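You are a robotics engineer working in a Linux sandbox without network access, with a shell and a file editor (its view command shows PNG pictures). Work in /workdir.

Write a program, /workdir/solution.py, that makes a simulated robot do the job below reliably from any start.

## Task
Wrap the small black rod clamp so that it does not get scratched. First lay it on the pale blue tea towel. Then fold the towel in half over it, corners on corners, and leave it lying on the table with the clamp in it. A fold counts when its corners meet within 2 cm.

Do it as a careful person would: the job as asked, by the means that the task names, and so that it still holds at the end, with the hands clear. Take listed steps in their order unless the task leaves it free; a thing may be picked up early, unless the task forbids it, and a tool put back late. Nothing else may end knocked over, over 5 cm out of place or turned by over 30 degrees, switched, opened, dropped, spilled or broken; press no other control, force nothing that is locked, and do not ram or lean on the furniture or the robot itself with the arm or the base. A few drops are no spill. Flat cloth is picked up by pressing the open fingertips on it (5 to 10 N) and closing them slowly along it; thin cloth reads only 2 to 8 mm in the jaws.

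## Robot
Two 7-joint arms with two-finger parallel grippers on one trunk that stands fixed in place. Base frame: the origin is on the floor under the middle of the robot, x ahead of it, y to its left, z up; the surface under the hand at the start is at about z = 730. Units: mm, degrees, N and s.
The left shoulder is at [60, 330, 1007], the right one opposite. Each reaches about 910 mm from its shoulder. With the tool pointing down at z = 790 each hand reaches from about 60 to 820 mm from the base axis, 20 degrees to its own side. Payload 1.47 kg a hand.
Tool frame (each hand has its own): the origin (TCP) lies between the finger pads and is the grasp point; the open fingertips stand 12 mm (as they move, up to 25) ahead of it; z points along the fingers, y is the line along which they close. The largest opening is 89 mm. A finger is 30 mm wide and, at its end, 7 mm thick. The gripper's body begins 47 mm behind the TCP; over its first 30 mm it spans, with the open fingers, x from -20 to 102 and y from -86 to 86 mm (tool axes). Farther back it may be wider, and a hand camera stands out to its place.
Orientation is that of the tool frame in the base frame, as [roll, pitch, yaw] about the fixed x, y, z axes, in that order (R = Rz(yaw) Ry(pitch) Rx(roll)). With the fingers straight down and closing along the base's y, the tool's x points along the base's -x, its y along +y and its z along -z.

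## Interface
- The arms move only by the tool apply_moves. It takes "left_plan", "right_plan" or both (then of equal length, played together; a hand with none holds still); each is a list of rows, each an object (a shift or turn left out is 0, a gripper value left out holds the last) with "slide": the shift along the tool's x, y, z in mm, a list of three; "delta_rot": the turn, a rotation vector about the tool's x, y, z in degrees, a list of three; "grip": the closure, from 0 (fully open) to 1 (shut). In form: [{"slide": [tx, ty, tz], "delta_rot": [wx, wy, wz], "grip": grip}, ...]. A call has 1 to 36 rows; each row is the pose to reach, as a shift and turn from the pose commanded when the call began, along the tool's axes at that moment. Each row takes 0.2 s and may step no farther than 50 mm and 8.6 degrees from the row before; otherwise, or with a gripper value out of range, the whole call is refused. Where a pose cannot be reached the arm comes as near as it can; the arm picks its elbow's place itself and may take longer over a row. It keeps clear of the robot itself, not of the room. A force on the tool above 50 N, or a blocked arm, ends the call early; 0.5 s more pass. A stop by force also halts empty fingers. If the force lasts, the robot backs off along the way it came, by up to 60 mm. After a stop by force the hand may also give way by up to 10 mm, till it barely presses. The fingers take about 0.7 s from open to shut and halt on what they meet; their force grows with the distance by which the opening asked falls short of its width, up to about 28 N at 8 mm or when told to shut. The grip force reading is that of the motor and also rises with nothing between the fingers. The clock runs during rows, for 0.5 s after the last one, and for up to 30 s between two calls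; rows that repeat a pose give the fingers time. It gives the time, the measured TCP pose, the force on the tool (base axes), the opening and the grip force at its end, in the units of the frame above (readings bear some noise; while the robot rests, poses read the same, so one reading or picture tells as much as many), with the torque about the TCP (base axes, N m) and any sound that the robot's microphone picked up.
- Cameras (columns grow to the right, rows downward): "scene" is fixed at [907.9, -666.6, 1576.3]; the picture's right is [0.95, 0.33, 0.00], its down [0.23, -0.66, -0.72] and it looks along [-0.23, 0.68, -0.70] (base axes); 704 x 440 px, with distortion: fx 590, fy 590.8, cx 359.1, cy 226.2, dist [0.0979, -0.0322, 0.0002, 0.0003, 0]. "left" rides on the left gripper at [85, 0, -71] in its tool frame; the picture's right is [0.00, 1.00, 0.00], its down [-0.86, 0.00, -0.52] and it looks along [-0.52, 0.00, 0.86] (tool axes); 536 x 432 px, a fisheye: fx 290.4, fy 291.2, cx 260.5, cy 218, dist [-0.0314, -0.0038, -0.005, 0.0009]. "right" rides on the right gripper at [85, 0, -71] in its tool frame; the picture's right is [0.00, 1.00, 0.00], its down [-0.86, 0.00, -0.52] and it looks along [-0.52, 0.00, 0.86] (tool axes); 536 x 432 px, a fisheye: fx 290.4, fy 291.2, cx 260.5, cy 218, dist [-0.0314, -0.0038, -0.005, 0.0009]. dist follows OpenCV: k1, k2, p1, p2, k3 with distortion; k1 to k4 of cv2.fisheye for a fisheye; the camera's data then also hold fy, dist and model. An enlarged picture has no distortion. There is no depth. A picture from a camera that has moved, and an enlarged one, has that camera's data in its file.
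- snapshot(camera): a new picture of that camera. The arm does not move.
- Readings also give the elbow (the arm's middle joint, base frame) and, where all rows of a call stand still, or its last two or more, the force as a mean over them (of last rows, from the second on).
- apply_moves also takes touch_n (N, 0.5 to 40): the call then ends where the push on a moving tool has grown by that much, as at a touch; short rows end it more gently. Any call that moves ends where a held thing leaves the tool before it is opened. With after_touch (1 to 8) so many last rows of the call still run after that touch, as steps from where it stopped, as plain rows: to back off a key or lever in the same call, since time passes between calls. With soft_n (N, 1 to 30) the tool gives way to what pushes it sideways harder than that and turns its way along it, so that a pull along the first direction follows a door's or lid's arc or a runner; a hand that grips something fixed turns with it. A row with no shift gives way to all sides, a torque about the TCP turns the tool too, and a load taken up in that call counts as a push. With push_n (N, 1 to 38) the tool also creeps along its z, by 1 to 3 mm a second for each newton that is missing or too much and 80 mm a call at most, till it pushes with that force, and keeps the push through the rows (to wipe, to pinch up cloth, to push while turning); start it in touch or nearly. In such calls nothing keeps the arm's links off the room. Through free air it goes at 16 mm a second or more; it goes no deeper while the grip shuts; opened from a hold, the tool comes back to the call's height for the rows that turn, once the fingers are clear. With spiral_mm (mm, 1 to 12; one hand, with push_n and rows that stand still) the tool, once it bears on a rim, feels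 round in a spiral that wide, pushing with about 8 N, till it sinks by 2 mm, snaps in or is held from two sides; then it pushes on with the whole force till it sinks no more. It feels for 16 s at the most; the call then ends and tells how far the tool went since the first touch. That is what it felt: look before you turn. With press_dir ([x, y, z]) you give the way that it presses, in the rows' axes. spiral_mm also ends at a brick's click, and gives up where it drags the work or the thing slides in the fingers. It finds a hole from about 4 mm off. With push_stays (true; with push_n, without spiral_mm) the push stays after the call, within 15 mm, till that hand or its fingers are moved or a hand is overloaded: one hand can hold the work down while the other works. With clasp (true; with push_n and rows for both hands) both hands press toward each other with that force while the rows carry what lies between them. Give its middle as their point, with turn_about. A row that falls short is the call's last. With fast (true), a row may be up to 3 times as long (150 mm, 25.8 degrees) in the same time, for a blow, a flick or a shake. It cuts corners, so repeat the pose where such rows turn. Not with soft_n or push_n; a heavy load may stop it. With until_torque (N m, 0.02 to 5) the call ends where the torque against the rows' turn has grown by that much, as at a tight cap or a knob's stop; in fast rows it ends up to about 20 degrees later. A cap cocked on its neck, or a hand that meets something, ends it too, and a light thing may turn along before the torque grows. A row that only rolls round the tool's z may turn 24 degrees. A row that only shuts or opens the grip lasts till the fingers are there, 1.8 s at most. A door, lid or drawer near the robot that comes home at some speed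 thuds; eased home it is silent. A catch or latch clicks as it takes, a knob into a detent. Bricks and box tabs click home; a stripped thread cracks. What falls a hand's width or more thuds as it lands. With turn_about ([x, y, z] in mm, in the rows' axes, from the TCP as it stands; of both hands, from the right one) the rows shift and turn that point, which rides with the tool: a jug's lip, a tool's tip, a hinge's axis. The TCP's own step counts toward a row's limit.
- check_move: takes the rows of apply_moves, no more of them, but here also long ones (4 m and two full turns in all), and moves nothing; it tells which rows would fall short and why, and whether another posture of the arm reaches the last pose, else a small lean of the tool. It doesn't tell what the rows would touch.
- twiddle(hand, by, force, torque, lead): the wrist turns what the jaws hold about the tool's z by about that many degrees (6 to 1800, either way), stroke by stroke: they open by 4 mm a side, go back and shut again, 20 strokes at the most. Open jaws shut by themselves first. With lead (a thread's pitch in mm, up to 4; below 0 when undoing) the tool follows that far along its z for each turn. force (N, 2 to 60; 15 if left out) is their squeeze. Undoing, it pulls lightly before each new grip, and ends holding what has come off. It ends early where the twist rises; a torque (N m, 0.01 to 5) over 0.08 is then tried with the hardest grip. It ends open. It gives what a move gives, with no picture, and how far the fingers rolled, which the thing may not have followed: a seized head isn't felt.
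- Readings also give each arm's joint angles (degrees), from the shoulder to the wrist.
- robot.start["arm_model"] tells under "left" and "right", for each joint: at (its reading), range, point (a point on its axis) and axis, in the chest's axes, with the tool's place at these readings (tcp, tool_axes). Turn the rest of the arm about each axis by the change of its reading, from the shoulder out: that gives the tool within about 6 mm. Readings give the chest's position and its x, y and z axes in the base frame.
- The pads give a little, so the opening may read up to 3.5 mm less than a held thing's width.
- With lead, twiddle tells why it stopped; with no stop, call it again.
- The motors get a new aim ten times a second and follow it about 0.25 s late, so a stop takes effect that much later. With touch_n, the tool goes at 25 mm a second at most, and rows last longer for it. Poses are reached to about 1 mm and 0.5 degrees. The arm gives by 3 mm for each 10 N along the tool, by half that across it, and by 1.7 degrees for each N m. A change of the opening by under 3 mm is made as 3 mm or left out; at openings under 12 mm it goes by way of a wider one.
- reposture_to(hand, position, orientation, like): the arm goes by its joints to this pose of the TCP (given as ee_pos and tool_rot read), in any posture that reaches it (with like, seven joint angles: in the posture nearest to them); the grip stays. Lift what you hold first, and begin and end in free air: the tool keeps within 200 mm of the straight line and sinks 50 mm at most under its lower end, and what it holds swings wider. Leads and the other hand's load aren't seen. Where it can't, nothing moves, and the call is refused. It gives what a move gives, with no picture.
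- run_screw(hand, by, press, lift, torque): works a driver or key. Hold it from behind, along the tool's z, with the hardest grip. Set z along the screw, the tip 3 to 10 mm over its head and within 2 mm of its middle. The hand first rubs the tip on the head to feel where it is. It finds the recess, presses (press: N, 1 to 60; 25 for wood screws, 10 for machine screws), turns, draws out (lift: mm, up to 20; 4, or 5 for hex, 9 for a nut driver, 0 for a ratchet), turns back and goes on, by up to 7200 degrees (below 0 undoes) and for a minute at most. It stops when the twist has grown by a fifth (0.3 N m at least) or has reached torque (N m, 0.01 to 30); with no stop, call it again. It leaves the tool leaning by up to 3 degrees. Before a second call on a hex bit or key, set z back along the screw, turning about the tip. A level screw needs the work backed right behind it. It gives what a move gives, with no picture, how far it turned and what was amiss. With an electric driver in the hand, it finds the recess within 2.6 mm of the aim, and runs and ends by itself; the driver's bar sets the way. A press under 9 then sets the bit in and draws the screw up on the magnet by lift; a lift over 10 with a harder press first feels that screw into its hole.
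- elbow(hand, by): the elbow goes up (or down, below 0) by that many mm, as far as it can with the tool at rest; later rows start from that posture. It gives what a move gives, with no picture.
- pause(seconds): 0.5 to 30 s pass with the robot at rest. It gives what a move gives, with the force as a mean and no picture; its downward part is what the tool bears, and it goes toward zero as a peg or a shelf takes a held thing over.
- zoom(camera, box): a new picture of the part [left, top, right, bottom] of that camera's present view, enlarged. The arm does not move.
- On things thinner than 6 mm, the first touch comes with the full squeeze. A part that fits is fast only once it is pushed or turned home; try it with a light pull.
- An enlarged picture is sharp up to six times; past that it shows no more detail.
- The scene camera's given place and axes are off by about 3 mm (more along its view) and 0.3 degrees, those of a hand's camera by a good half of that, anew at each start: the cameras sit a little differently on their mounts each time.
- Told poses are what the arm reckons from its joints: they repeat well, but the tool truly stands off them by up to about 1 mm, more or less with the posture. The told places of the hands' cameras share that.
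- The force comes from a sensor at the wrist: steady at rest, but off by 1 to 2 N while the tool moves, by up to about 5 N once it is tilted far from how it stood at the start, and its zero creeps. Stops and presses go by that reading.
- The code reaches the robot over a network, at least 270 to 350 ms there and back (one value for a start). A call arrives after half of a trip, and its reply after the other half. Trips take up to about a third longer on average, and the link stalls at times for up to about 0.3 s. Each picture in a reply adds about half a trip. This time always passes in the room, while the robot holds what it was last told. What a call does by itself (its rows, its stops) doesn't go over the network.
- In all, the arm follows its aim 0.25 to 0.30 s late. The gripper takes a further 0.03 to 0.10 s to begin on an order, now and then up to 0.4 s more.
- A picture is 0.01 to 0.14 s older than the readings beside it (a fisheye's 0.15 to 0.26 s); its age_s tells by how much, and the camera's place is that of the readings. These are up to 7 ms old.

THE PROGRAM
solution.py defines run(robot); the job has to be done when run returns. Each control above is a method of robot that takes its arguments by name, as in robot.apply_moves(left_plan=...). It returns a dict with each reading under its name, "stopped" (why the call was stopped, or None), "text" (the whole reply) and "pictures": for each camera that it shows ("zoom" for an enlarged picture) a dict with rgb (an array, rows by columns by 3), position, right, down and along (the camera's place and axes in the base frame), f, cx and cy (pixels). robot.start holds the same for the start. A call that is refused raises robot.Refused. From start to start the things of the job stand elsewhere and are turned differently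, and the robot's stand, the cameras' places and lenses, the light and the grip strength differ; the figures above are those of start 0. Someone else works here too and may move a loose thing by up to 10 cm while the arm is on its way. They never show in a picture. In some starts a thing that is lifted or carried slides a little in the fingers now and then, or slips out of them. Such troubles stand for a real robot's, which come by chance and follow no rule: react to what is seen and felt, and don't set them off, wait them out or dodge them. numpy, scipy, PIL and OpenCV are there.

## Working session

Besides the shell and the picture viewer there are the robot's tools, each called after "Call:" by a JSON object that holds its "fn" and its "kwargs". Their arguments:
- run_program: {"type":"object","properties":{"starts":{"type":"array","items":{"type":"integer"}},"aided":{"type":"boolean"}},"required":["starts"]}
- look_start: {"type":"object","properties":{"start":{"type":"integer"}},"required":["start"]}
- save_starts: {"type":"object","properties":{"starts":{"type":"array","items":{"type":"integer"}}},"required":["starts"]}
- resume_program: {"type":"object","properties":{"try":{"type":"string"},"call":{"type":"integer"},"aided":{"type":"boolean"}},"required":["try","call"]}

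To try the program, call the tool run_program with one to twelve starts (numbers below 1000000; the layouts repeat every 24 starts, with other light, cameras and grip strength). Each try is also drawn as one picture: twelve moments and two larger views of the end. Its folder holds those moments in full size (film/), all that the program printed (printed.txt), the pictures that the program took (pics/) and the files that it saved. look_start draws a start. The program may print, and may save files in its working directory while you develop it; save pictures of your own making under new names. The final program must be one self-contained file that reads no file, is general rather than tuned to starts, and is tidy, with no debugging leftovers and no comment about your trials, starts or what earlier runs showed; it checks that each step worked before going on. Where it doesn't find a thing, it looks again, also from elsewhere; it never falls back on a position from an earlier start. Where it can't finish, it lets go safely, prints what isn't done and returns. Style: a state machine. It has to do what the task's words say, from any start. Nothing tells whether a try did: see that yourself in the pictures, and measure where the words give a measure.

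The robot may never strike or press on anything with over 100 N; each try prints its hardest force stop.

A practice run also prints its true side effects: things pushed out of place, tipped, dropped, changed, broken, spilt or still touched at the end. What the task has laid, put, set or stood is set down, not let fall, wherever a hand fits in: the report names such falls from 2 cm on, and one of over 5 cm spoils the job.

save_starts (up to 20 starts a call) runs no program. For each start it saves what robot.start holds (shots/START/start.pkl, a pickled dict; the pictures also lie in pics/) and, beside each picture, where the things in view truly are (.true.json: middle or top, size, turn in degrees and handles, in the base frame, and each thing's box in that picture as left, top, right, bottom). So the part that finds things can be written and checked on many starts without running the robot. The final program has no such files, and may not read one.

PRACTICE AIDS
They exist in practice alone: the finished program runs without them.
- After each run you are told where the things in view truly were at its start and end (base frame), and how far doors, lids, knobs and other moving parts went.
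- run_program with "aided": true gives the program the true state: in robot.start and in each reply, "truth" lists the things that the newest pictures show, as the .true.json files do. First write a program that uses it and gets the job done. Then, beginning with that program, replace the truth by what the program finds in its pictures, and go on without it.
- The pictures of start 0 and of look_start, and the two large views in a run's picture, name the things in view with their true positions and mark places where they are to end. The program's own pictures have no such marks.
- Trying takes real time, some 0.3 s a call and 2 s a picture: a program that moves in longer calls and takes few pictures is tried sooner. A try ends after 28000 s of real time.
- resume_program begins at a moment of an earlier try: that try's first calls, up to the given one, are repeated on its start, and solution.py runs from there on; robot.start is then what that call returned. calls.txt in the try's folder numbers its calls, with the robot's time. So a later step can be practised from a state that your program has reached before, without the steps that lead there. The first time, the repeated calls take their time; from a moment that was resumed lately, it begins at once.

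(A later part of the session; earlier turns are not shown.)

View /workdir/v/a.png

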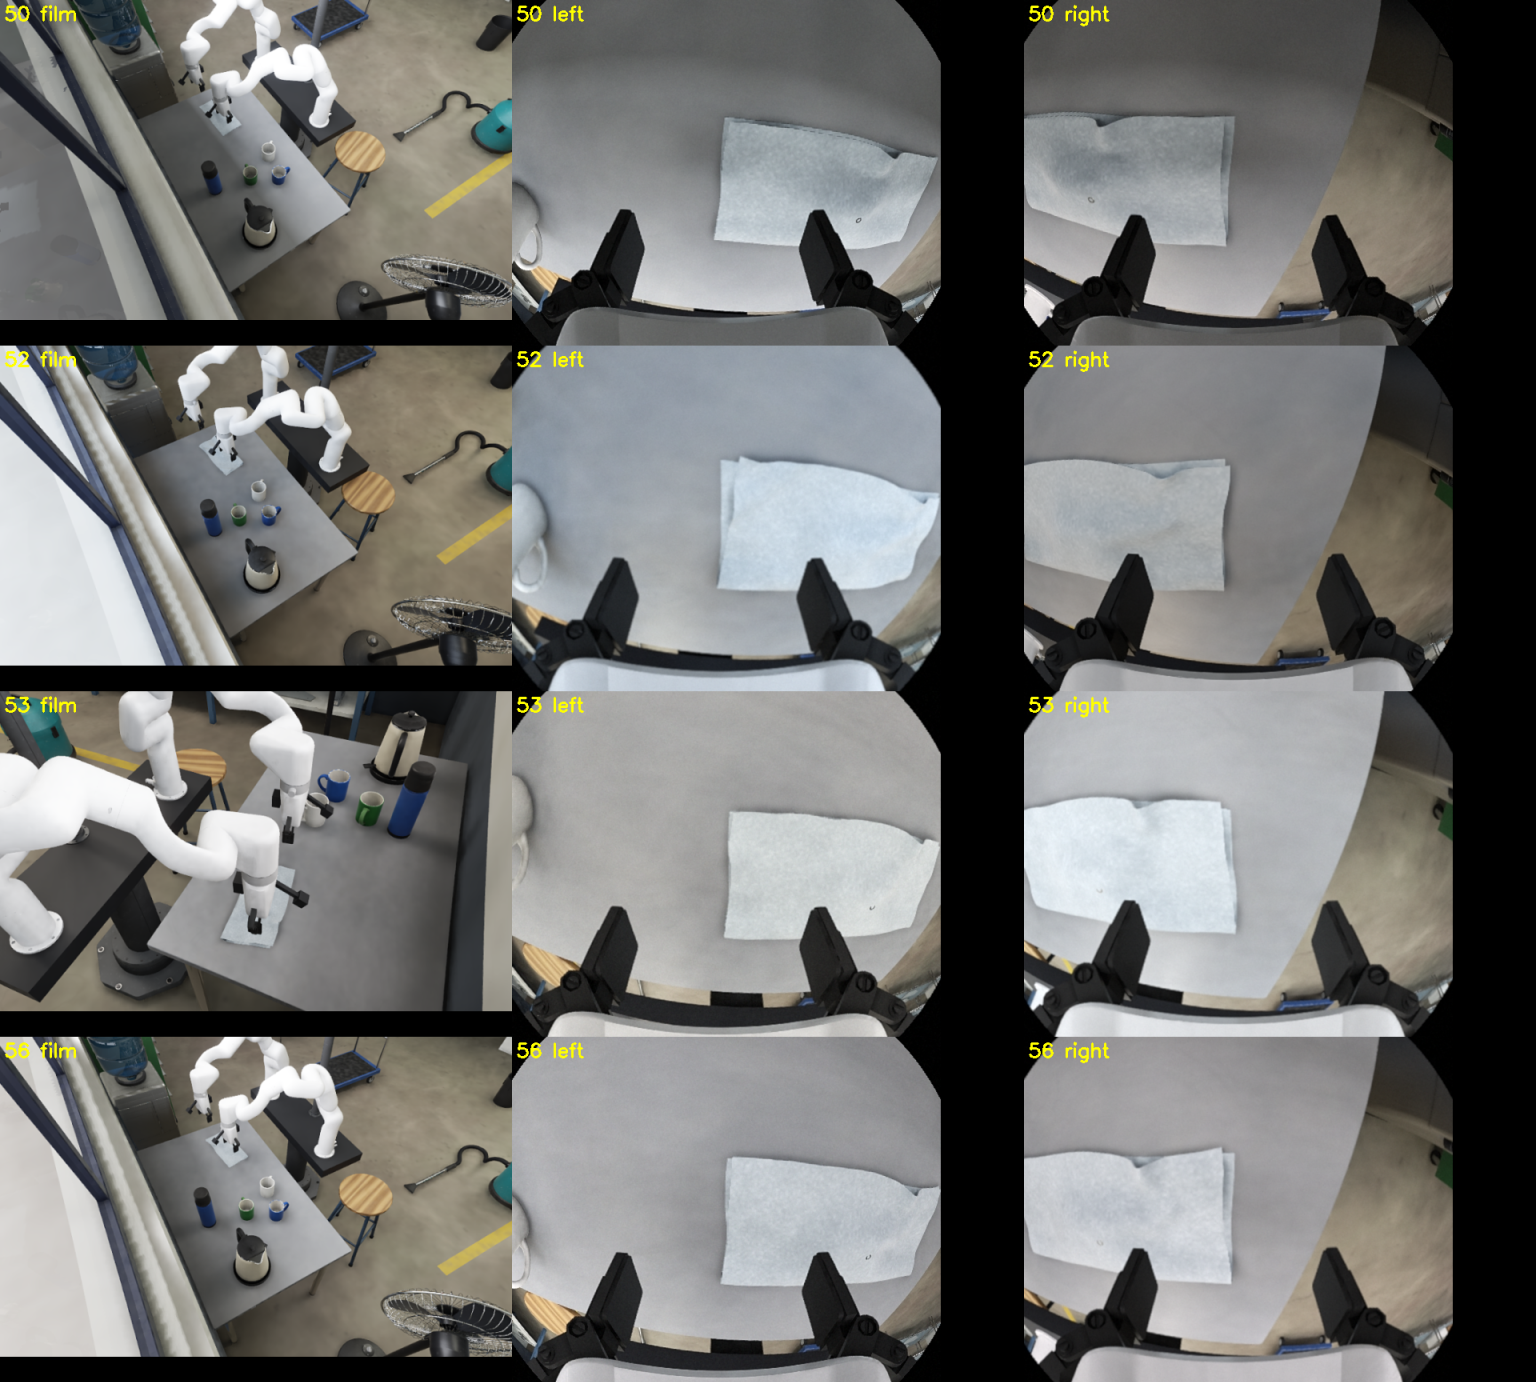

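Call:
{"fn": "run_program", "kwargs": {"starts": [60,61,62,63,64,65,66,67,68,69,70,71]}}

```text
start 60: the program ran to its end; ended at 243 s after 131 calls; force stops 0; side effects: none; picture: runs/082_start60/film.png
truly, at the start (base frame, mm): rod clamp middle [564.0, 238.0, 742.0], turned -7.0 degrees; tea towel middle [599.0, -51.0, 731.0], its own corners [[728.0, 129.0, 731.0], [430.0, 79.0, 731.0], [475.0, -222.0, 731.0], [773.0, -171.0, 731.0]], 100% lying open; tea table top top [715.0, 300.0, 730.0], turned -90.0 degrees; mug middle [612.0, 400.0, 777.0], turned -100.0 degrees; mug middle [431.0, 330.0, 777.0], turned -140.0 degrees; flask cup middle [900.0, 400.0, 962.0], turned -90.0 degrees; vacuum flask middle [900.0, 400.0, 856.0], turned -90.0 degrees; mug middle [461.0, 500.0, 777.0], turned 180.0 degrees
truly, at the end (base frame, mm): tea towel middle [585.0, -75.0, 736.0], its own corners [[603.0, 91.0, 731.0], [603.0, 73.0, 733.0], [673.0, -206.0, 731.0], [676.0, -197.0, 731.0]], 47% lying open; tea table top top [715.0, 300.0, 730.0], turned -90.0 degrees; mug middle [431.0, 330.0, 777.0], turned -140.0 degrees; mug middle [612.0, 400.0, 777.0], turned -100.0 degrees; vacuum flask middle [900.0, 400.0, 856.0], turned -90.0 degrees; flask cup middle [900.0, 400.0, 962.0], turned -90.0 degrees; mug middle [461.0, 500.0, 777.0], turned 180.0 degrees
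truly, parts that move: kettle switch turns from 0 (shut) to 14 (open) degrees: 0 at the start, 0 to 0 on the way, 0 at the end; kettle lid turns from 0 (shut) to 82 (open) degrees: -0 at the start, -0 to -0 on the way, -0 at the end
The corners meet within 42 mm (left) and 21 mm (right).
Not done: the towel is folded, but its corners are 42 mm apart.

start 61: the program ran to its end; ended at 192 s after 106 calls; force stops 0; side effects: none; picture: runs/082_start61/film.png
truly, at the start (base frame, mm): rod clamp middle [401.0, 284.0, 742.0], turned -1.0 degrees; tea towel middle [599.0, -51.0, 731.0], its own corners [[728.0, 129.0, 731.0], [430.0, 79.0, 731.0], [475.0, -222.0, 731.0], [773.0, -171.0, 731.0]], 100% lying open; tea table top top [715.0, 300.0, 730.0], turned -90.0 degrees; mug middle [520.0, 299.0, 777.0], turned -140.0 degrees; mug middle [550.0, 469.0, 777.0], turned 180.0 degrees; mug middle [700.0, 369.0, 777.0], turned -100.0 degrees
truly, at the end (base frame, mm): rod clamp middle [568.0, -48.0, 743.0], turned -83.0 degrees; tea towel middle [584.0, -53.0, 735.0], its own corners [[637.0, 100.0, 731.0], [633.0, 97.0, 733.0], [667.0, -189.0, 732.0], [667.0, -194.0, 731.0]], 51% lying open; tea table top top [715.0, 300.0, 730.0], turned -90.0 degrees; mug middle [520.0, 299.0, 777.0], turned -140.0 degrees; mug middle [700.0, 369.0, 777.0], turned -100.0 degrees; mug middle [550.0, 469.0, 777.0], turned 180.0 degrees; flask cup middle [900.0, 400.0, 962.0], turned -90.0 degrees; vacuum flask middle [900.0, 400.0, 856.0], turned -90.0 degrees
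truly, parts that move: kettle switch turns from 0 (shut) to 14 (open) degrees: 0 at the start, 0 to 0 on the way, 0 at the end; kettle lid turns from 0 (shut) to 82 (open) degrees: -0 at the start, -0 to -0 on the way, -0 at the end
lay_down: a hand lost its hold
The corners meet within 10 mm (left) and 6 mm (right).
The clamp is wrapped.

start 62: the program ran to its end; ended at 183 s after 95 calls; force stops 0; side effects: none; picture: runs/082_start62/film.png
truly, at the start (base frame, mm): rod clamp middle [370.0, 155.0, 742.0], turned -110.0 degrees; tea towel middle [599.0, -51.0, 731.0], its own corners [[728.0, 129.0, 731.0], [430.0, 79.0, 731.0], [475.0, -222.0, 731.0], [773.0, -171.0, 731.0]], 100% lying open; tea table top top [715.0, 300.0, 730.0], turned -90.0 degrees; mug middle [562.0, 330.0, 777.0], turned -140.0 degrees; mug middle [592.0, 500.0, 777.0], turned 180.0 degrees; mug middle [743.0, 400.0, 777.0], turned -100.0 degrees; water cooler cold paddle middle [835.0, -595.0, 801.0], turned to -0.0 degrees (shut 0.0, open 22.0)
truly, at the end (base frame, mm): rod clamp middle [569.0, -48.0, 743.0], turned -83.0 degrees; tea towel middle [585.0, -52.0, 735.0], its own corners [[635.0, 103.0, 731.0], [636.0, 99.0, 733.0], [672.0, -182.0, 732.0], [671.0, -191.0, 731.0]], 51% lying open; tea table top top [715.0, 300.0, 730.0], turned -90.0 degrees; mug middle [562.0, 330.0, 777.0], turned -140.0 degrees; mug middle [743.0, 400.0, 777.0], turned -100.0 degrees; mug middle [592.0, 500.0, 777.0], turned 180.0 degrees; vacuum flask middle [900.0, 400.0, 856.0], turned -90.0 degrees; flask cup middle [900.0, 400.0, 962.0], turned -90.0 degrees
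truly, parts that move: water cooler cold paddle turns from 0 (shut) to 22 (open) degrees: -0 at the start, -0 to -0 on the way, -0 at the end; kettle switch turns from 0 (shut) to 14 (open) degrees: 0 at the start, 0 to 0 on the way, 0 at the end; kettle lid turns from 0 (shut) to 82 (open) degrees: -0 at the start, -0 to -0 on the way, -0 at the end
The corners meet within 8 mm (left) and 9 mm (right).
The clamp is wrapped.

start 63: the program ran to its end; ended at 212 s after 103 calls; force stops 0; side effects: none; picture: runs/082_start63/film.png
truly, at the start (base frame, mm): rod clamp middle [690.0, 260.0, 742.0], turned -171.0 degrees; tea towel middle [599.0, -101.0, 731.0], its own corners [[728.0, 79.0, 731.0], [430.0, 29.0, 731.0], [475.0, -272.0, 731.0], [773.0, -221.0, 731.0]], 100% lying open; tea table top top [715.0, 250.0, 730.0], turned -90.0 degrees; mug middle [520.0, 335.0, 777.0], turned -140.0 degrees; mug middle [700.0, 405.0, 777.0], turned -100.0 degrees; flask cup middle [900.0, 350.0, 962.0], turned -90.0 degrees; vacuum flask middle [900.0, 350.0, 856.0], turned -90.0 degrees; mug middle [550.0, 506.0, 777.0], turned 180.0 degrees
truly, at the end (base frame, mm): rod clamp middle [567.0, -96.0, 743.0], turned -83.0 degrees; tea towel middle [587.0, -100.0, 736.0], its own corners [[634.0, 55.0, 731.0], [633.0, 52.0, 739.0], [678.0, -229.0, 731.0], [671.0, -239.0, 731.0]], 52% lying open; tea table top top [715.0, 250.0, 730.0], turned -90.0 degrees; mug middle [520.0, 335.0, 777.0], turned -140.0 degrees; mug middle [700.0, 405.0, 777.0], turned -100.0 degrees; vacuum flask middle [900.0, 350.0, 856.0], turned -90.0 degrees; flask cup middle [900.0, 350.0, 962.0], turned -90.0 degrees
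truly, parts that move: kettle lid turns from 0 (shut) to 82 (open) degrees: -0 at the start, -0 to -0 on the way, -0 at the end; kettle switch turns from 0 (shut) to 14 (open) degrees: 0 at the start, 0 to 0 on the way, 0 at the end
The corners meet within 12 mm (left) and 13 mm (right).
The clamp is wrapped.

start 64: the program ran to its end; ended at 243 s after 135 calls; force stops 0; side effects: none; picture: runs/082_start64/film.png
truly, at the start (base frame, mm): rod clamp middle [700.0, 175.0, 742.0], turned -17.0 degrees; tea towel middle [599.0, -51.0, 731.0], its own corners [[728.0, 129.0, 731.0], [430.0, 79.0, 731.0], [475.0, -222.0, 731.0], [773.0, -171.0, 731.0]], 100% lying open; tea table top top [715.0, 300.0, 730.0], turned -90.0 degrees; mug middle [598.0, 330.0, 777.0], turned -140.0 degrees; mug middle [778.0, 400.0, 777.0], turned -100.0 degrees; flask cup middle [900.0, 400.0, 962.0], turned -90.0 degrees; mug middle [628.0, 500.0, 777.0], turned 180.0 degrees; vacuum flask middle [900.0, 400.0, 856.0], turned -90.0 degrees
truly, at the end (base frame, mm): tea towel middle [588.0, -52.0, 736.0], its own corners [[652.0, 97.0, 731.0], [658.0, 92.0, 742.0], [633.0, -194.0, 732.0], [648.0, -192.0, 731.0]], 48% lying open; tea table top top [715.0, 300.0, 730.0], turned -90.0 degrees; mug middle [598.0, 330.0, 777.0], turned -140.0 degrees; mug middle [778.0, 400.0, 777.0], turned -100.0 degrees; vacuum flask middle [900.0, 400.0, 856.0], turned -90.0 degrees; flask cup middle [900.0, 400.0, 962.0], turned -90.0 degrees; mug middle [628.0, 500.0, 777.0], turned 180.0 degrees
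truly, parts that move: kettle switch turns from 0 (shut) to 14 (open) degrees: 0 at the start, 0 to 0 on the way, 0 at the end; kettle lid turns from 0 (shut) to 82 (open) degrees: -0 at the start, -0 to -0 on the way, -0 at the end
lay_down: a hand lost its hold
The corners meet within 10 mm (left) and 13 mm (right).
The clamp is wrapped.

start 65: the program ran to its end; ended at 204 s after 106 calls; force stops 0; side effects: none; picture: runs/082_start65/film.png
truly, at the start (base frame, mm): rod clamp middle [441.0, 254.0, 742.0], turned 114.0 degrees; tea towel middle [599.0, -51.0, 731.0], its own corners [[728.0, 129.0, 731.0], [430.0, 79.0, 731.0], [475.0, -222.0, 731.0], [773.0, -171.0, 731.0]], 100% lying open; tea table top top [715.0, 300.0, 730.0], turned -90.0 degrees; mug middle [520.0, 447.0, 777.0], turned -140.0 degrees; mug middle [700.0, 517.0, 777.0], turned -100.0 degrees; mug middle [550.0, 617.0, 777.0], turned 180.0 degrees
truly, at the end (base frame, mm): rod clamp middle [569.0, -49.0, 743.0], turned 98.0 degrees; tea towel middle [584.0, -53.0, 735.0], its own corners [[635.0, 102.0, 731.0], [636.0, 96.0, 733.0], [671.0, -181.0, 732.0], [669.0, -191.0, 731.0]], 51% lying open; tea table top top [715.0, 300.0, 730.0], turned -90.0 degrees; mug middle [520.0, 447.0, 777.0], turned -140.0 degrees; vacuum flask middle [900.0, 400.0, 856.0], turned -90.0 degrees; flask cup middle [900.0, 400.0, 962.0], turned -90.0 degrees
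truly, parts that move: kettle switch turns from 0 (shut) to 14 (open) degrees: 0 at the start, 0 to 0 on the way, 0 at the end; kettle lid turns from 0 (shut) to 82 (open) degrees: -0 at the start, -0 to -0 on the way, -0 at the end
lay_down: a hand lost its hold
The corners meet within 11 mm (left) and 10 mm (right).
The clamp is wrapped.

start 66: the program ran to its end; ended at 177 s after 95 calls; force stops 0; side effects: none; picture: runs/082_start66/film.png
truly, at the start (base frame, mm): rod clamp middle [361.0, 236.0, 742.0], turned -93.0 degrees; tea towel middle [549.0, -51.0, 731.0], its own corners [[678.0, 129.0, 731.0], [380.0, 79.0, 731.0], [425.0, -222.0, 731.0], [723.0, -171.0, 731.0]], 100% lying open; tea table top top [665.0, 300.0, 730.0], turned -90.0 degrees; mug middle [470.0, 431.0, 777.0], turned -140.0 degrees; mug middle [650.0, 501.0, 777.0], turned -100.0 degrees; flask cup middle [850.0, 400.0, 962.0], turned -90.0 degrees; vacuum flask middle [850.0, 400.0, 856.0], turned -90.0 degrees; mug middle [500.0, 601.0, 777.0], turned 180.0 degrees
truly, at the end (base frame, mm): rod clamp middle [557.0, -36.0, 743.0], turned -82.0 degrees; tea towel middle [576.0, -43.0, 736.0], its own corners [[623.0, 111.0, 731.0], [625.0, 106.0, 733.0], [647.0, -181.0, 732.0], [666.0, -175.0, 731.0]], 50% lying open; tea table top top [665.0, 300.0, 730.0], turned -90.0 degrees; mug middle [470.0, 431.0, 777.0], turned -140.0 degrees; vacuum flask middle [850.0, 400.0, 856.0], turned -90.0 degrees; flask cup middle [850.0, 400.0, 962.0], turned -90.0 degrees; mug middle [650.0, 501.0, 777.0], turned -100.0 degrees
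truly, parts that move: kettle lid turns from 0 (shut) to 82 (open) degrees: -0 at the start, -0 to -0 on the way, -0 at the end; kettle switch turns from 0 (shut) to 14 (open) degrees: 0 at the start, 0 to 0 on the way, 0 at the end
The corners meet within 9 mm (left) and 9 mm (right).
The clamp is wrapped.

start 67: the program ran to its end; ended at 188 s after 95 calls; force stops 0; side effects: none; picture: runs/082_start67/film.png
truly, at the start (base frame, mm): rod clamp middle [623.0, 149.0, 742.0], turned 10.0 degrees; tea towel middle [649.0, -51.0, 731.0], its own corners [[778.0, 129.0, 731.0], [480.0, 79.0, 731.0], [525.0, -222.0, 731.0], [823.0, -171.0, 731.0]], 100% lying open; tea table top top [765.0, 300.0, 730.0], turned -90.0 degrees; mug middle [477.0, 330.0, 777.0], turned -140.0 degrees; mug middle [507.0, 500.0, 777.0], turned 180.0 degrees; mug middle [657.0, 400.0, 777.0], turned -100.0 degrees
truly, at the end (base frame, mm): tea towel middle [587.0, -58.0, 735.0], its own corners [[637.0, 95.0, 731.0], [632.0, 94.0, 733.0], [674.0, -188.0, 731.0], [671.0, -197.0, 731.0]], 51% lying open; tea table top top [765.0, 300.0, 730.0], turned -90.0 degrees; mug middle [477.0, 330.0, 777.0], turned -140.0 degrees; mug middle [657.0, 400.0, 777.0], turned -100.0 degrees; mug middle [507.0, 500.0, 777.0], turned 180.0 degrees
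truly, parts that move: kettle lid turns from 0 (shut) to 82 (open) degrees: -0 at the start, -0 to -0 on the way, -0 at the end; kettle switch turns from 0 (shut) to 14 (open) degrees: 0 at the start, 0 to 0 on the way, 0 at the end; water cooler cold paddle turns from 0 (shut) to 22 (open) degrees: -0 at the start, -0 to -0 on the way, -0 at the end
The corners meet within 8 mm (left) and 9 mm (right).
The clamp is wrapped.

start 68: the program ran to its end; ended at 186 s after 95 calls; force stops 0; side effects: none; picture: runs/082_start68/film.png
truly, at the start (base frame, mm): rod clamp middle [308.0, 137.0, 742.0], turned 114.0 degrees; tea towel middle [549.0, -101.0, 731.0], its own corners [[678.0, 79.0, 731.0], [380.0, 29.0, 731.0], [425.0, -272.0, 731.0], [723.0, -221.0, 731.0]], 100% lying open; tea table top top [665.0, 250.0, 730.0], turned -90.0 degrees; mug middle [470.0, 250.0, 777.0], turned -140.0 degrees; mug middle [650.0, 320.0, 777.0], turned -100.0 degrees; mug middle [500.0, 421.0, 777.0], turned 180.0 degrees
truly, at the end (base frame, mm): tea towel middle [578.0, -97.0, 735.0], its own corners [[628.0, 56.0, 731.0], [629.0, 54.0, 733.0], [664.0, -226.0, 732.0], [660.0, -237.0, 731.0]], 51% lying open; tea table top top [665.0, 250.0, 730.0], turned -90.0 degrees; mug middle [470.0, 250.0, 777.0], turned -140.0 degrees; mug middle [650.0, 320.0, 777.0], turned -100.0 degrees; vacuum flask middle [850.0, 350.0, 856.0], turned -90.0 degrees; flask cup middle [850.0, 350.0, 962.0], turned -90.0 degrees; mug middle [500.0, 421.0, 777.0], turned 180.0 degrees
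truly, parts that move: kettle lid turns from 0 (shut) to 82 (open) degrees: -0 at the start, -0 to -0 on the way, -0 at the end; kettle switch turns from 0 (shut) to 14 (open) degrees: 0 at the start, 0 to 0 on the way, 0 at the end
The corners meet within 10 mm (left) and 11 mm (right).
The clamp is wrapped.

start 69: the program ran to its end; ended at 185 s after 95 calls; force stops 0; side effects: none; picture: runs/082_start69/film.png
truly, at the start (base frame, mm): rod clamp middle [680.0, 387.0, 742.0], turned 13.0 degrees; tea towel middle [549.0, -51.0, 731.0], its own corners [[678.0, 129.0, 731.0], [380.0, 79.0, 731.0], [425.0, -221.0, 731.0], [723.0, -171.0, 731.0]], 100% lying open; tea table top top [665.0, 300.0, 730.0], turned -90.0 degrees; mug middle [470.0, 418.0, 777.0], turned -140.0 degrees; mug middle [650.0, 489.0, 777.0], turned -100.0 degrees; mug middle [500.0, 589.0, 777.0], turned 180.0 degrees; flask cup middle [850.0, 400.0, 962.0], turned -90.0 degrees; vacuum flask middle [850.0, 400.0, 856.0], turned -90.0 degrees
truly, at the end (base frame, mm): tea towel middle [575.0, -46.0, 735.0], its own corners [[627.0, 111.0, 731.0], [632.0, 96.0, 735.0], [659.0, -182.0, 732.0], [660.0, -181.0, 731.0]], 51% lying open; tea table top top [665.0, 300.0, 730.0], turned -90.0 degrees; mug middle [470.0, 418.0, 777.0], turned -140.0 degrees; vacuum flask middle [850.0, 400.0, 856.0], turned -90.0 degrees; flask cup middle [850.0, 400.0, 962.0], turned -90.0 degrees; mug middle [650.0, 489.0, 777.0], turned -100.0 degrees
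truly, parts that move: kettle lid turns from 0 (shut) to 82 (open) degrees: -0 at the start, -0 to -0 on the way, -0 at the end; kettle switch turns from 0 (shut) to 14 (open) degrees: 0 at the start, 0 to 0 on the way, 0 at the end
The corners meet within 13 mm (left) and 1 mm (right).
The clamp is wrapped.

start 70: the program ran to its end; ended at 189 s after 95 calls; force stops 0; side effects: none; picture: runs/082_start70/film.png
truly, at the start (base frame, mm): rod clamp middle [579.0, 348.0, 742.0], turned -166.0 degrees; tea towel middle [599.0, -1.0, 731.0], its own corners [[728.0, 179.0, 731.0], [430.0, 129.0, 731.0], [475.0, -172.0, 731.0], [773.0, -121.0, 731.0]], 100% lying open; tea table top top [715.0, 350.0, 730.0], turned -90.0 degrees; mug middle [459.0, 380.0, 777.0], turned -140.0 degrees; mug middle [639.0, 450.0, 777.0], turned -100.0 degrees; mug middle [489.0, 550.0, 777.0], turned 180.0 degrees; flask cup middle [900.0, 450.0, 962.0], turned -90.0 degrees; vacuum flask middle [900.0, 450.0, 856.0], turned -90.0 degrees
truly, at the end (base frame, mm): rod clamp middle [566.0, 3.0, 743.0], turned 97.0 degrees; tea towel middle [581.0, 0.0, 735.0], its own corners [[632.0, 153.0, 731.0], [631.0, 151.0, 733.0], [667.0, -131.0, 731.0], [665.0, -139.0, 731.0]], 50% lying open; tea table top top [715.0, 350.0, 730.0], turned -90.0 degrees; mug middle [459.0, 380.0, 777.0], turned -140.0 degrees; mug middle [639.0, 450.0, 777.0], turned -100.0 degrees; vacuum flask middle [900.0, 450.0, 856.0], turned -90.0 degrees; flask cup middle [900.0, 450.0, 962.0], turned -90.0 degrees; mug middle [489.0, 550.0, 777.0], turned 180.0 degrees
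truly, parts that move: kettle switch turns from 0 (shut) to 14 (open) degrees: 0 at the start, 0 to 0 on the way, 0 at the end; kettle lid turns from 0 (shut) to 82 (open) degrees: -0 at the start, -0 to -0 on the way, -0 at the end
The corners meet within 7 mm (left) and 9 mm (right).
The clamp is wrapped.

start 71: the program ran to its end; ended at 189 s after 95 calls; force stops 0; side effects: none; picture: runs/082_start71/film.png
truly, at the start (base frame, mm): rod clamp middle [751.0, 379.0, 742.0], turned 54.0 degrees; tea towel middle [599.0, -51.0, 731.0], its own corners [[728.0, 129.0, 731.0], [430.0, 79.0, 731.0], [475.0, -222.0, 731.0], [773.0, -171.0, 731.0]], 100% lying open; tea table top top [715.0, 300.0, 730.0], turned -90.0 degrees; mug middle [550.0, 583.0, 777.0], turned 180.0 degrees; mug middle [520.0, 412.0, 777.0], turned -140.0 degrees; mug middle [700.0, 482.0, 777.0], turned -100.0 degrees; kettle switch middle [724.0, 682.0, 768.0], turned to 0.0 degrees (shut 0.0, open 14.0)
truly, at the end (base frame, mm): rod clamp middle [571.0, -49.0, 743.0], turned -82.0 degrees; tea towel middle [584.0, -51.0, 735.0], its own corners [[635.0, 106.0, 731.0], [640.0, 96.0, 732.0], [670.0, -182.0, 732.0], [670.0, -188.0, 731.0]], 51% lying open; tea table top top [715.0, 300.0, 730.0], turned -90.0 degrees; mug middle [520.0, 412.0, 777.0], turned -140.0 degrees; vacuum flask middle [900.0, 400.0, 856.0], turned -90.0 degrees; flask cup middle [900.0, 400.0, 962.0], turned -90.0 degrees; mug middle [700.0, 482.0, 777.0], turned -100.0 degrees
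truly, parts that move: kettle switch turns from 0 (shut) to 14 (open) degrees: 0 at the start, 0 to 0 on the way, 0 at the end; kettle lid turns from 0 (shut) to 82 (open) degrees: -0 at the start, -0 to -0 on the way, -0 at the end
The corners meet within 5 mm (left) and 5 mm (right).
The clamp is wrapped.
```

```bash
cd /workdir && cat dev/s4_job.py
```

```text
# ---------------------------------------------------------------- the job

Grasp = namedtuple("Grasp", "hand tip angles width way yaws")

# Survey poses (x, y, pitch): from far apart, so that the views also tell how high things are.
SURVEY = [{LEFT: (440, 600, 28), RIGHT: (480, -400, 28)}, {LEFT: (610, 560, 10)},
          {LEFT: (650, 330, 20), RIGHT: (560, -260, 20)}, {LEFT: (600, 80, 10)},
          {LEFT: (450, 100, 28)}, {LEFT: (490, 350, 30)}]

CLAMP_PAST_FOLD = 60.0      # the clamp's place, from the towel's middle toward its far edge
CARRY_CLEARANCE = 34.0      # under the carried clamp: low, in case it slips
JAW_PLAY = 28.0             # how much wider than the clamp the jaws open

# The left jaws close along the diagonal and turn the corner up. The right jaws lean, close
# across the diagonal and bow the corner.
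PINCH_FORCE = 7.0
PINCH_OPENING = {LEFT: 40.0, RIGHT: 31.0}
PINCH_INSET = {LEFT: 27.0, RIGHT: 30.0}     # the jaws' middle, from the corner along the diagonal
HOLD_HEIGHT = 45.0
TAKE_UP = {LEFT: (9, 3), RIGHT: (25, 2)}    # how far lifting draws the far corners (back, right)

# Tool angles (yaw from the folding direction, pitch, roll) at each stage of the fold. The right
# hand rights itself by way of a sideways lean, which keeps its wrist from flipping over.
PINCH_ANGLES = {LEFT: (-135, 0, 0), RIGHT: (45, 40, 0)}
LIFT_ANGLES = {LEFT: (-124, 0, 0), RIGHT: (36, 24, 26)}
HOLD_ANGLES = {LEFT: (-113, 0, 0), RIGHT: (23, 0, 0)}
LAY_ANGLES = {LEFT: (-45, 0, -35), RIGHT: (-45, -32, 0)}
SMOOTH_ANGLES = {LEFT: (-45, 0, 0), RIGHT: (45, 0, 0)}

# The fingertips' places (short of the far edge, above the cloth) at the end of the fold: first
# to see the far corners, then to let the held corners fall forward onto them.
LOOK_PLACE = {LEFT: (58, 28), RIGHT: (75, 38)}
LAY_PLACE = {LEFT: (28, 22), RIGHT: (52, 40)}
LAY_SPREAD = 14.0           # how much further apart the hands are there: the edge stays taut
LAY_OFFSET = 7.0            # how far their middle is right of the towel's
LEFT_DESCENT = 12.0         # the left hand comes down by this before it opens
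LEFT_FLAP = 38.5            # how far beyond its fingertips the left corner comes to lie

CREASE_INSET = 35.0         # where the pinch leaves a crease, from the corner along the diagonal
NEAT_GAP, ALLOWED_GAP = 13.0, 20.0          # between two corners that are to meet


class Towel:
    """The open towel's corners, named as the robot faces it, and its own directions."""

    def __init__(self, corners):
        """`corners` run counterclockwise."""
        first = np.argmax((corners + np.roll(corners, -1, 0))[:, 0])
        far_right, far_left, near_left, near_right = np.roll(corners, -first, 0)
        self.far = {LEFT: far_left, RIGHT: far_right}
        self.near = {LEFT: near_left, RIGHT: near_right}
        self.centre = corners.mean(0)
        self.ahead = unit(far_left + far_right - near_left - near_right)
        self.left = np.cross(UP, self.ahead)
        self.length = (far_left + far_right - near_left - near_right) @ self.ahead / 2
        self.area = cv2.contourArea(corners[:, :2].astype(np.float32))

    def angles(self, relative):
        return np.add(relative, [angle_of(self.ahead), 0, 0])

    def inward(self, hand):
        """From this side's near corner toward the middle."""
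        return unit(self.ahead - SIDE[hand] * self.left)

    def outward(self, hand):
        """From the middle toward this side's far corner."""
        return unit(self.ahead + SIDE[hand] * self.left)

    def clamp_place(self):
        return self.centre + CLAMP_PAST_FOLD * self.ahead

    def bears(self, clamp):
        """Whether the clamp lies where the fold will cover it well."""
        offset = clamp.centre - self.clamp_place()
        return abs(offset @ self.ahead) < 18 and abs(offset @ self.left) < 40


def find_towel(views, known):
    """The towel, if it lies open: with four corners, and as large as it is `known` to be."""
    for rough in pale_rectangles(views):
        corners = [find_corner(views, corner, rough.mean(0) - corner, 35) for corner in rough]
        if all(corner is not None for corner in corners):
            towel = Towel(np.array(corners))
            if known is None or towel.area > 0.8 * known.area:
                return towel
    return None


class Job:
    """The state machine: each state is a method that returns the name of the next one."""

    TRIES = 12          # visits to one state before the job is given up
    SEARCHES = 3        # surveys in a row that find nothing to go on with
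    SMOOTHINGS = 3      # passes over the corners of one fold
    AFTER_SLIP = {"lay_down": "look_for_clamp", "look_for_clamp": "look_for_clamp",
                  "draw_in": "lay_back", "fold": "lay_back", "align": "release"}

    def __init__(self, robot):
        self.hands, self.refused = Hands(robot), robot.Refused
        self.table = self.obstacles = self.towel = self.clamp = self.grasp = None
        self.span = 0.0             # between the hands at the pinch
        self.fold_start = {}        # the fingertips' places when the fold began
        self.far_corners = {}       # of the lower layer
        self.to_smooth = {}         # top corners, where they would be if they lay flat
        self.searches = self.smoothings = 0
        self.undone = "the clamp is not on the towel, and the towel is not folded"

    def work(self):
        state, visits = "survey", Counter()
        while state not in ("done", "give_up"):
            visits[state] += 1
            try:
                state = getattr(self, state)() if visits[state] <= self.TRIES else "give_up"
            except Slipped:
                print(f"{state}: a hand lost its hold")
                state = self.AFTER_SLIP.get(state, "let_go")
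            except (Blocked, self.refused) as trouble:
                print(f"{state}: {trouble}")
                state = "let_go"
        self.let_go()
        print("The clamp is wrapped." if state == "done" else f"Not done: {self.undone}.")

    def let_go(self):
        """Set down what the hands hold, open them and lift them clear."""
        hands = self.hands
        for hand in HANDS:
            try:
                if hands.squeeze(hand) > 5 and hands.opening(hand) > CLAMP_SIZE[1] / 2:
                    hands.shift({hand: UP * (TABLE_Z - hands.tip(hand)[2])}, step=5, touch_n=4)
                hands.grip({hand: hands.opening(hand) + JAW_PLAY})
                hands.raise_to(TABLE_Z + 150, [hand], step=20)
            except (Blocked, self.refused) as trouble:
                print(f"let_go: {trouble}")
        return "survey"

    def look_down(self, place, height, pitch):
        """The views of both hands, from either side of a place on the table."""
        place = at_height(place, TABLE_Z + height)
        self.hands.move({hand: (place + [0, 130 * SIDE[hand], 0], (0, pitch, 0)) for hand in HANDS},
                        opening=FULL_OPENING)
        return [self.hands.look(hand) for hand in HANDS]

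    # ------------------------------------------------------------ the clamp

    def survey(self):
        """Look the table over for the towel, the clamp and whatever stands in the way."""
        hands = self.hands
        if self.searches == self.SEARCHES:
            return "give_up"
        aside = 40 * heading(135 * self.searches) if self.searches else 0       # new viewpoints
        self.searches += 1
        hands.raise_to(TRAVEL_Z, opening=FULL_OPENING)
        hands.reposture()
        views = [hands.look(hand) for hand in HANDS]
        for poses in SURVEY:
            hands.move({hand: (at_height((x, y), TRAVEL_Z + 10) + aside, (0, pitch, 0))
                        for hand, (x, y, pitch) in poses.items()})
            views += [hands.look(hand) for hand in poses]
        hands.go_home()
        towel = find_towel(views, self.towel)
        if towel is None:
            print("survey: no open towel in sight")
            return "survey"
        self.towel, self.table = towel, find_table(views)
        self.clamp = find_clamp(views, self.table)
        if self.clamp is None:
            print("survey: no clamp in sight")
            return "survey"
        self.obstacles, self.searches = Obstacles(views, self.table, self.clamp), 0
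        return "check_clamp" if towel.bears(self.clamp) else "reach"

    def plan_grasp(self):
        """The hand and its pose that take the clamp to the towel with the most room; or None."""
        clamp, best, best_cost = self.clamp, None, np.inf
        level = self.obstacles.route(at_height(clamp.centre, CLOTH_Z + 5 + CARRY_CLEARANCE),
                                     self.towel.clamp_place())
        turned = np.clip(np.linspace(-0.7, 1, len(level)), 0, 1)
        choices = product(HANDS, range(0, 360, 90), range(-30, 31, 10), (0, 180))
        for hand, turn, pitch, flip in choices:
            width = CLAMP_SIZE[0] if turn % 180 else CLAMP_SIZE[1]
            way = level + UP * 15 * abs(np.sin(np.radians(pitch)))
            tip = way[0] - UP * CARRY_CLEARANCE
            first = near_bearing(hand, tip, clamp.yaw + turn)
            last = near_bearing(hand, way[-1], angle_of(self.towel.left) + turn + flip)
            yaws = first + (last - first) * turned
            twist = max(abs(yaws[k] - angle_of(way[k] - shoulder(hand))) for k in (0, -1))
            column = [tip + UP * z for z in (0, 25, 60, 120)]
            tips = column + list(way[::3]) + [way[-1] + UP * 40]
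            rotations = [tool_rotation(yaw, pitch) for yaw in [first] * 4 + [*yaws[::3], last]]
            if twist > 150 or max(map(partial(stretch, hand), tips, rotations)) > MAX_STRETCH:
                continue
            gap = min(self.obstacles.hand_gap(column, rotations, width + JAW_PLAY),
                      self.obstacles.hand_gap(tips, rotations, width))
            cost = (3 * max(0, 15 - gap) + 0.5 * abs(pitch) + 0.6 * width + 0.1 * twist
                    + 0.05 * abs(last - first) + 0.05 * flat_distance(tip, shoulder(hand)))
            if cost < best_cost:
                best, best_cost = Grasp(hand, tip, (first, pitch, 0), width, way, yaws), cost
        return best

    def reach(self):
        """Bring a hand over the clamp, and look whether it still lies there."""
        hands, before = self.hands, self.grasp
        self.undone = "the clamp is not in its place on the towel, and the towel is not folded"
        self.grasp = grasp = self.plan_grasp()
        if grasp is None:
            print("reach: the clamp is out of reach")
            return "survey"
        hand, other = grasp.hand, HANDS[grasp.hand == LEFT]
        over = grasp.tip + UP * 120
        close_by = before and before.hand == hand and flat_distance(hands.tip(hand), over) < 150
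        if close_by and hands.tip(hand)[2] < TRAVEL_Z:
            hands.raise_to(over[2], [hand])
        else:
            hands.raise_to(TRAVEL_Z)
            high = within_reach(hand, at_height(over, TRAVEL_Z), grasp.angles)
            hands.move({hand: (high, grasp.angles), other: (home(other), (0, 0, 0))})
        hands.move({hand: (over, grasp.angles)}, opening=grasp.width + JAW_PLAY)
        for height in (40, 0):
            planned, self.clamp = self.clamp, find_clamp([hands.look(hand)], self.table)
            if self.clamp is None:
                return "look_for_clamp"
            turn = wrap(2 * (self.clamp.yaw - planned.yaw)) / 2
            if flat_distance(self.clamp.centre, planned.centre) > 12 or abs(turn) > 15:
                return "reach"
            grasp = grasp._replace(tip=at_height(self.clamp.centre, grasp.tip[2]),
                                   angles=np.add(grasp.angles, [turn, 0, 0]))
            if height:
                hands.move({hand: (grasp.tip + UP * height, grasp.angles)}, step=20)
        self.grasp = grasp
        return "pick_up"

    def look_for_clamp(self):
        """Look again from higher up, after the clamp has moved or slipped."""
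        hands, hand = self.hands, self.grasp.hand
        hands.raise_to(TABLE_Z + 120, [hand], step=20)
        for height in (120, 220):
            hands.raise_to(TABLE_Z + height, [hand], opening=FULL_OPENING)
            self.clamp = find_clamp([hands.look(hand)], self.table)
            if self.clamp is not None:
                return "reach"
        return "survey"

    def pick_up(self):
        """Lower the jaws round the clamp and shut them."""
        hands, grasp, hand = self.hands, self.grasp, self.grasp.hand
        if hands.move({hand: (grasp.tip, grasp.angles)}, step=5, touch_n=6):
            print("pick_up: the fingers met something on the way down")
            return "look_for_clamp"
        hands.grip({hand: 0})
        if abs(hands.opening(hand) - grasp.width) > 5:
            print("pick_up: the jaws do not hold the clamp squarely")
            hands.grip({hand: hands.opening(hand) + JAW_PLAY})
            return "look_for_clamp"
        return "lay_down"

    def lay_down(self):
        """Carry the clamp low over the table and set it on the towel."""
        hands, grasp, hand = self.hands, self.grasp, self.grasp.hand
        hands.shift({hand: UP * CARRY_CLEARANCE}, step=9)
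        poses = np.vstack([np.r_[hands.tip(hand), hands.angles(hand)[0]],
                           np.c_[grasp.way, grasp.yaws][1:]])
        steps = np.diff(poses, axis=0)
        effort = np.maximum(np.linalg.norm(steps[:, :3], axis=1) / 20, np.abs(steps[:, 3]) / 7)
        progress = np.r_[0, np.cumsum(effort + 1e-6)]
        marks = np.linspace(0, progress[-1], int(progress[-1]) + 2)[1:]
        rows = np.transpose([np.interp(marks, progress, column) for column in poses.T])
        pitch = grasp.angles[1]
        hands.play({hand: [(row[:3], tool_rotation(row[3], pitch), None) for row in rows]})
        hands.shift({hand: -UP * (CARRY_CLEARANCE + 4)}, step=4, touch_n=4)
        hands.grip({hand: grasp.width + 18})
        hands.shift({hand: UP * 40}, step=15)
        return "check_clamp"

    def check_clamp(self):
        """See that the towel lies open with the clamp on its far half."""
        self.hands.go_home()
        views = [view for back, pitch in ((110, 15), (20, 25))
                 for view in self.look_down(self.towel.centre - [back, 0, 0], 250, pitch)]
        towel, self.clamp = find_towel(views, self.towel), find_clamp(views, self.table)
        if towel is None or self.clamp is None:
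            return "survey"
        self.towel = towel
        if not towel.bears(self.clamp):
            print("check_clamp: the clamp is not in its place")
            return "reach"
        self.undone = "the towel is not folded in half over the clamp"
        return "aim"

    # ------------------------------------------------------------ the towel

    def aim(self):
        """Measure the near corners closely, from opposite sides, which cancels camera errors."""
        hands, towel = self.hands, self.towel
        found = {hand: [] for hand in HANDS}
        for turn in (180, 0):
            hands.move({hand: (towel.near[hand] + UP * 100, towel.angles((yaw + turn, 0, 0)))
                        for hand, (yaw, _, _) in PINCH_ANGLES.items()})
            for hand in HANDS:
                corner = find_corner([hands.look(hand)], towel.near[hand], towel.inward(hand), 20)
                if corner is None:
                    print("aim: a corner is not where it was")
                    return "check_clamp"
                found[hand].append(corner)
        for hand, (behind, ahead) in found.items():
            hands.camera_error[hand] += hands.rotation(hand).inv().apply(ahead - behind) / 2
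            towel.near[hand] = (ahead + behind) / 2
        return "pinch"

    def pinch(self):
        """Press the open fingertips on both near corners and close them along the cloth."""
        hands, towel = self.hands, self.towel
        hands.grip(PINCH_OPENING)
        for height in (70, 5):
            goals = {}
            for hand in HANDS:
                lean = np.sin(np.radians(PINCH_ANGLES[hand][1]))
                tip = towel.near[hand] + towel.inward(hand) * PINCH_INSET[hand]
                goals[hand] = (tip + UP * (height + 15 * lean), towel.angles(PINCH_ANGLES[hand]))
            hands.move(goals, step=25)
        rest = [(0, None)] * 8
        hands.press(RIGHT, PINCH_FORCE, rest, push_stays=True)
        hands.press(LEFT, PINCH_FORCE, rest)
        for hand, wide in PINCH_OPENING.items():
            follow = towel.inward(hand) / 2 * (hand == LEFT)    # keeps the inner finger still
            openings = [*np.arange(wide, 7, -3.2)[1:], 0, 0, 0]
            hands.press(hand, PINCH_FORCE, [(follow * (wide - o), o) for o in openings])
        hands.shift({hand: UP * 15 - 2 * SIDE[hand] * towel.left for hand in HANDS}, step=5)
        if not self.holds_corners():
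            print("pinch: a corner is not in the jaws")
            return "let_go"
        self.span = (hands.tip(LEFT) - hands.tip(RIGHT)) @ towel.left
        return "draw_in"

    def holds_corners(self):
        return all(0.5 < self.hands.opening(hand) < 10 for hand in HANDS)

    def hold_poses(self, height, angles=HOLD_ANGLES):
        """The hands' poses at this height over the places where the fold begins."""
        return {hand: (at_height(tip, CLOTH_Z + height), self.towel.angles(angles[hand]))
                for hand, tip in self.fold_start.items()}

    def lay_poses(self, places):
        """The hands' poses at these places by the far corners."""
        far = self.far_corners
        across = unit(far[LEFT] - far[RIGHT])
        ahead, middle = np.cross(across, UP), (far[LEFT] + far[RIGHT]) / 2
        poses = {}
        for hand, (short, height) in places.items():
            sideways = SIDE[hand] * (self.span + LAY_SPREAD) / 2 - LAY_OFFSET
            poses[hand] = (middle + sideways * across - short * ahead + height * UP,
                           self.towel.angles(LAY_ANGLES[hand]))
        return poses

    def draw_in(self):
        """Lift the near corners, and draw the towel in till its far corners are within reach."""
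        hands, towel = self.hands, self.towel
        for drag in range(40, 300, 5):
            self.far_corners = {
                hand: towel.far[hand] - (drag + back) * towel.ahead - right * towel.left
                for hand, (back, right) in TAKE_UP.items()}
            if all(stretch(hand, tip + 35 * towel.outward(hand), tool_rotation(*angles))
                   < MAX_STRETCH for hand, (tip, angles) in self.lay_poses(LAY_PLACE).items()):
                break
        self.fold_start = {hand: hands.tip(hand) for hand in HANDS}
        hands.move(self.hold_poses(HOLD_HEIGHT - 10, LIFT_ANGLES), step=4)
        hands.move(self.hold_poses(HOLD_HEIGHT), step=4)
        self.fold_start = {hand: hands.tip(hand) - drag * towel.ahead for hand in HANDS}
        hands.move(self.hold_poses(HOLD_HEIGHT), step=12)
        return "fold" if self.holds_corners() else "lay_back"

    def fold(self):
        """Carry the near corners over the clamp toward the far ones."""
        self.hands.move(self.lay_poses(LOOK_PLACE), step=10, arc=38, turn_share=0.75)
        return "align" if self.holds_corners() else "lay_back"

    def lay_back(self):
        """With one corner lost, carry the other back, so that the towel lies open again."""
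        hands, poses = self.hands, self.hold_poses(HOLD_HEIGHT)
        way = flat_distance(hands.tip(LEFT), self.fold_start[LEFT])
        hands.move(poses, step=10, arc=way / 4)
        hands.move(self.hold_poses(12), step=8)
        return "let_go"

    def align(self):
        """Look where the far corners have come to lie, and bring the held ones over them."""
        hands, towel = self.hands, self.towel
        for hand, guess in self.far_corners.items():
            find = partial(find_corner, guess=guess, inward=-towel.outward(hand), reach=40)
            corner = find([hands.look(hand)])
            if corner is None:
                hands.shift({side: 15 * (UP - towel.ahead) for side in HANDS}, step=8)
                corner = find([hands.look(hand)])
            if corner is not None:          # or else it is taken to lie where it was drawn to
                self.far_corners[hand] = corner
        hands.move(self.lay_poses(LAY_PLACE), step=8)
        hands.shift({LEFT: -LEFT_DESCENT * UP}, step=4)
        return "release"

    def release(self):
        """Open the jaws and draw them off over the corners, which fall forward."""
        hands, towel = self.hands, self.towel
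        left_corner = at_height(hands.tip(LEFT) + LEFT_FLAP * towel.outward(LEFT), CLOTH_Z)
        self.to_smooth, self.smoothings = {LEFT: left_corner, RIGHT: self.far_corners[RIGHT]}, 0
        follow = {LEFT: hands.rotation(LEFT).apply([0, 0.5, 0]), RIGHT: 0}  # off the cloth below
        hands.play({hand: [(hands.tip(hand) + follow[hand] * opening, hands.rotation(hand), opening)
                           for opening in (12, 18, 24)] for hand in HANDS})
        hands.shift({hand: 40 * towel.outward(hand) + 15 * UP for hand in HANDS}, step=6)
        hands.move({hand: (hands.tip(hand) + 45 * UP, towel.angles((LAY_ANGLES[hand][0], 0, 0)))
                    for hand in HANDS}, step=15)
        return "smooth"

    def stroke(self, hand, inset, angles, opening):
        """Brush a top corner outward, and come down `inset` from it."""
        outward = self.towel.outward(hand)
        self.hands.grip({hand: opening})
        for back, height, step in ((60, 60, 40), (60, 14, 25), (16, 13, 6), (0, 3, 4)):
            tip = self.to_smooth[hand] - (inset + back) * outward + height * UP
            self.hands.move({hand: (tip, self.towel.angles(angles))}, step=step)

    def smooth(self):
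        """Stroke the top corners flat. A crease is worked out by bending it the other way."""
        hands = self.hands
        for hand in self.to_smooth:
            if hand == RIGHT and not self.smoothings:       # only bowed, not creased
                self.stroke(hand, 15, (LAY_ANGLES[hand][0], 0, 0), 0)
            else:
                wide, follow = 36, -self.towel.outward(hand) / 2
                self.stroke(hand, CREASE_INSET, SMOOTH_ANGLES[hand], wide)
                hands.press(hand, 5, [(0, None)] * 5)
                hands.press(hand, 5, [(follow * c, wide - c) for c in np.linspace(3.5, 17, 5)])
                self.far_corners[hand] = self.far_corners[hand] + 10 * follow
            hands.shift({hand: UP * 60}, step=10)
        self.smoothings += 1
        return "inspect"

    def inspect(self):
        """See that the towel lies in half and hides the clamp."""
        towel = self.towel
        middle = np.mean([*self.far_corners.values()], 0) - towel.length / 4 * towel.ahead
        views = self.look_down(middle - 70 * towel.ahead, 200, 15)
        if not any(flat_distance(shape.centre, middle) < 40 and 0.4 < shape.area / towel.area < 0.7
                   for shape in map(Towel, pale_rectangles(views))):
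            print("inspect: the towel does not lie in half")
            return "survey"
        if find_clamp(views, self.table) is not None:
            self.undone = "the clamp is not inside the folded towel"
            return "give_up"
        return "measure"

    def measure(self):
        """See from close by how well the corners meet; one that falls short is smoothed again."""
        hands, towel, gaps = self.hands, self.towel, []
        hands.move({hand: (corner + 90 * UP - 30 * towel.ahead, towel.angles((0, 0, 0)))
                    for hand, corner in self.far_corners.items()})
        self.to_smooth = {}
        for hand, guess in self.far_corners.items():
            view, outward = hands.look(hand), towel.outward(hand)
            top = find_top_corner(view, guess, outward)
            if top is None:
                print("measure: a corner is not in sight")
                return "inspect"
            below = find_corner([view], guess, -outward, 13)
            if below is None or flat_distance(below, top) < 7:      # hidden under the top one
                below = guess
            self.far_corners[hand] = below
            gaps.append(flat_distance(top, below))
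            if gaps[-1] > NEAT_GAP and (below - top) @ outward > NEAT_GAP / 2:
                self.to_smooth[hand] = (top + below) / 2
        self.undone = f"the towel is folded, but its corners are {max(gaps):.0f} mm apart"
        if self.to_smooth and self.smoothings < self.SMOOTHINGS:
            return "smooth"
        print(f"The corners meet within {gaps[0]:.0f} mm (left) and {gaps[1]:.0f} mm (right).")
        return "done" if max(gaps) <= ALLOWED_GAP else "give_up"


def run(robot):
    Job(robot).work()
```

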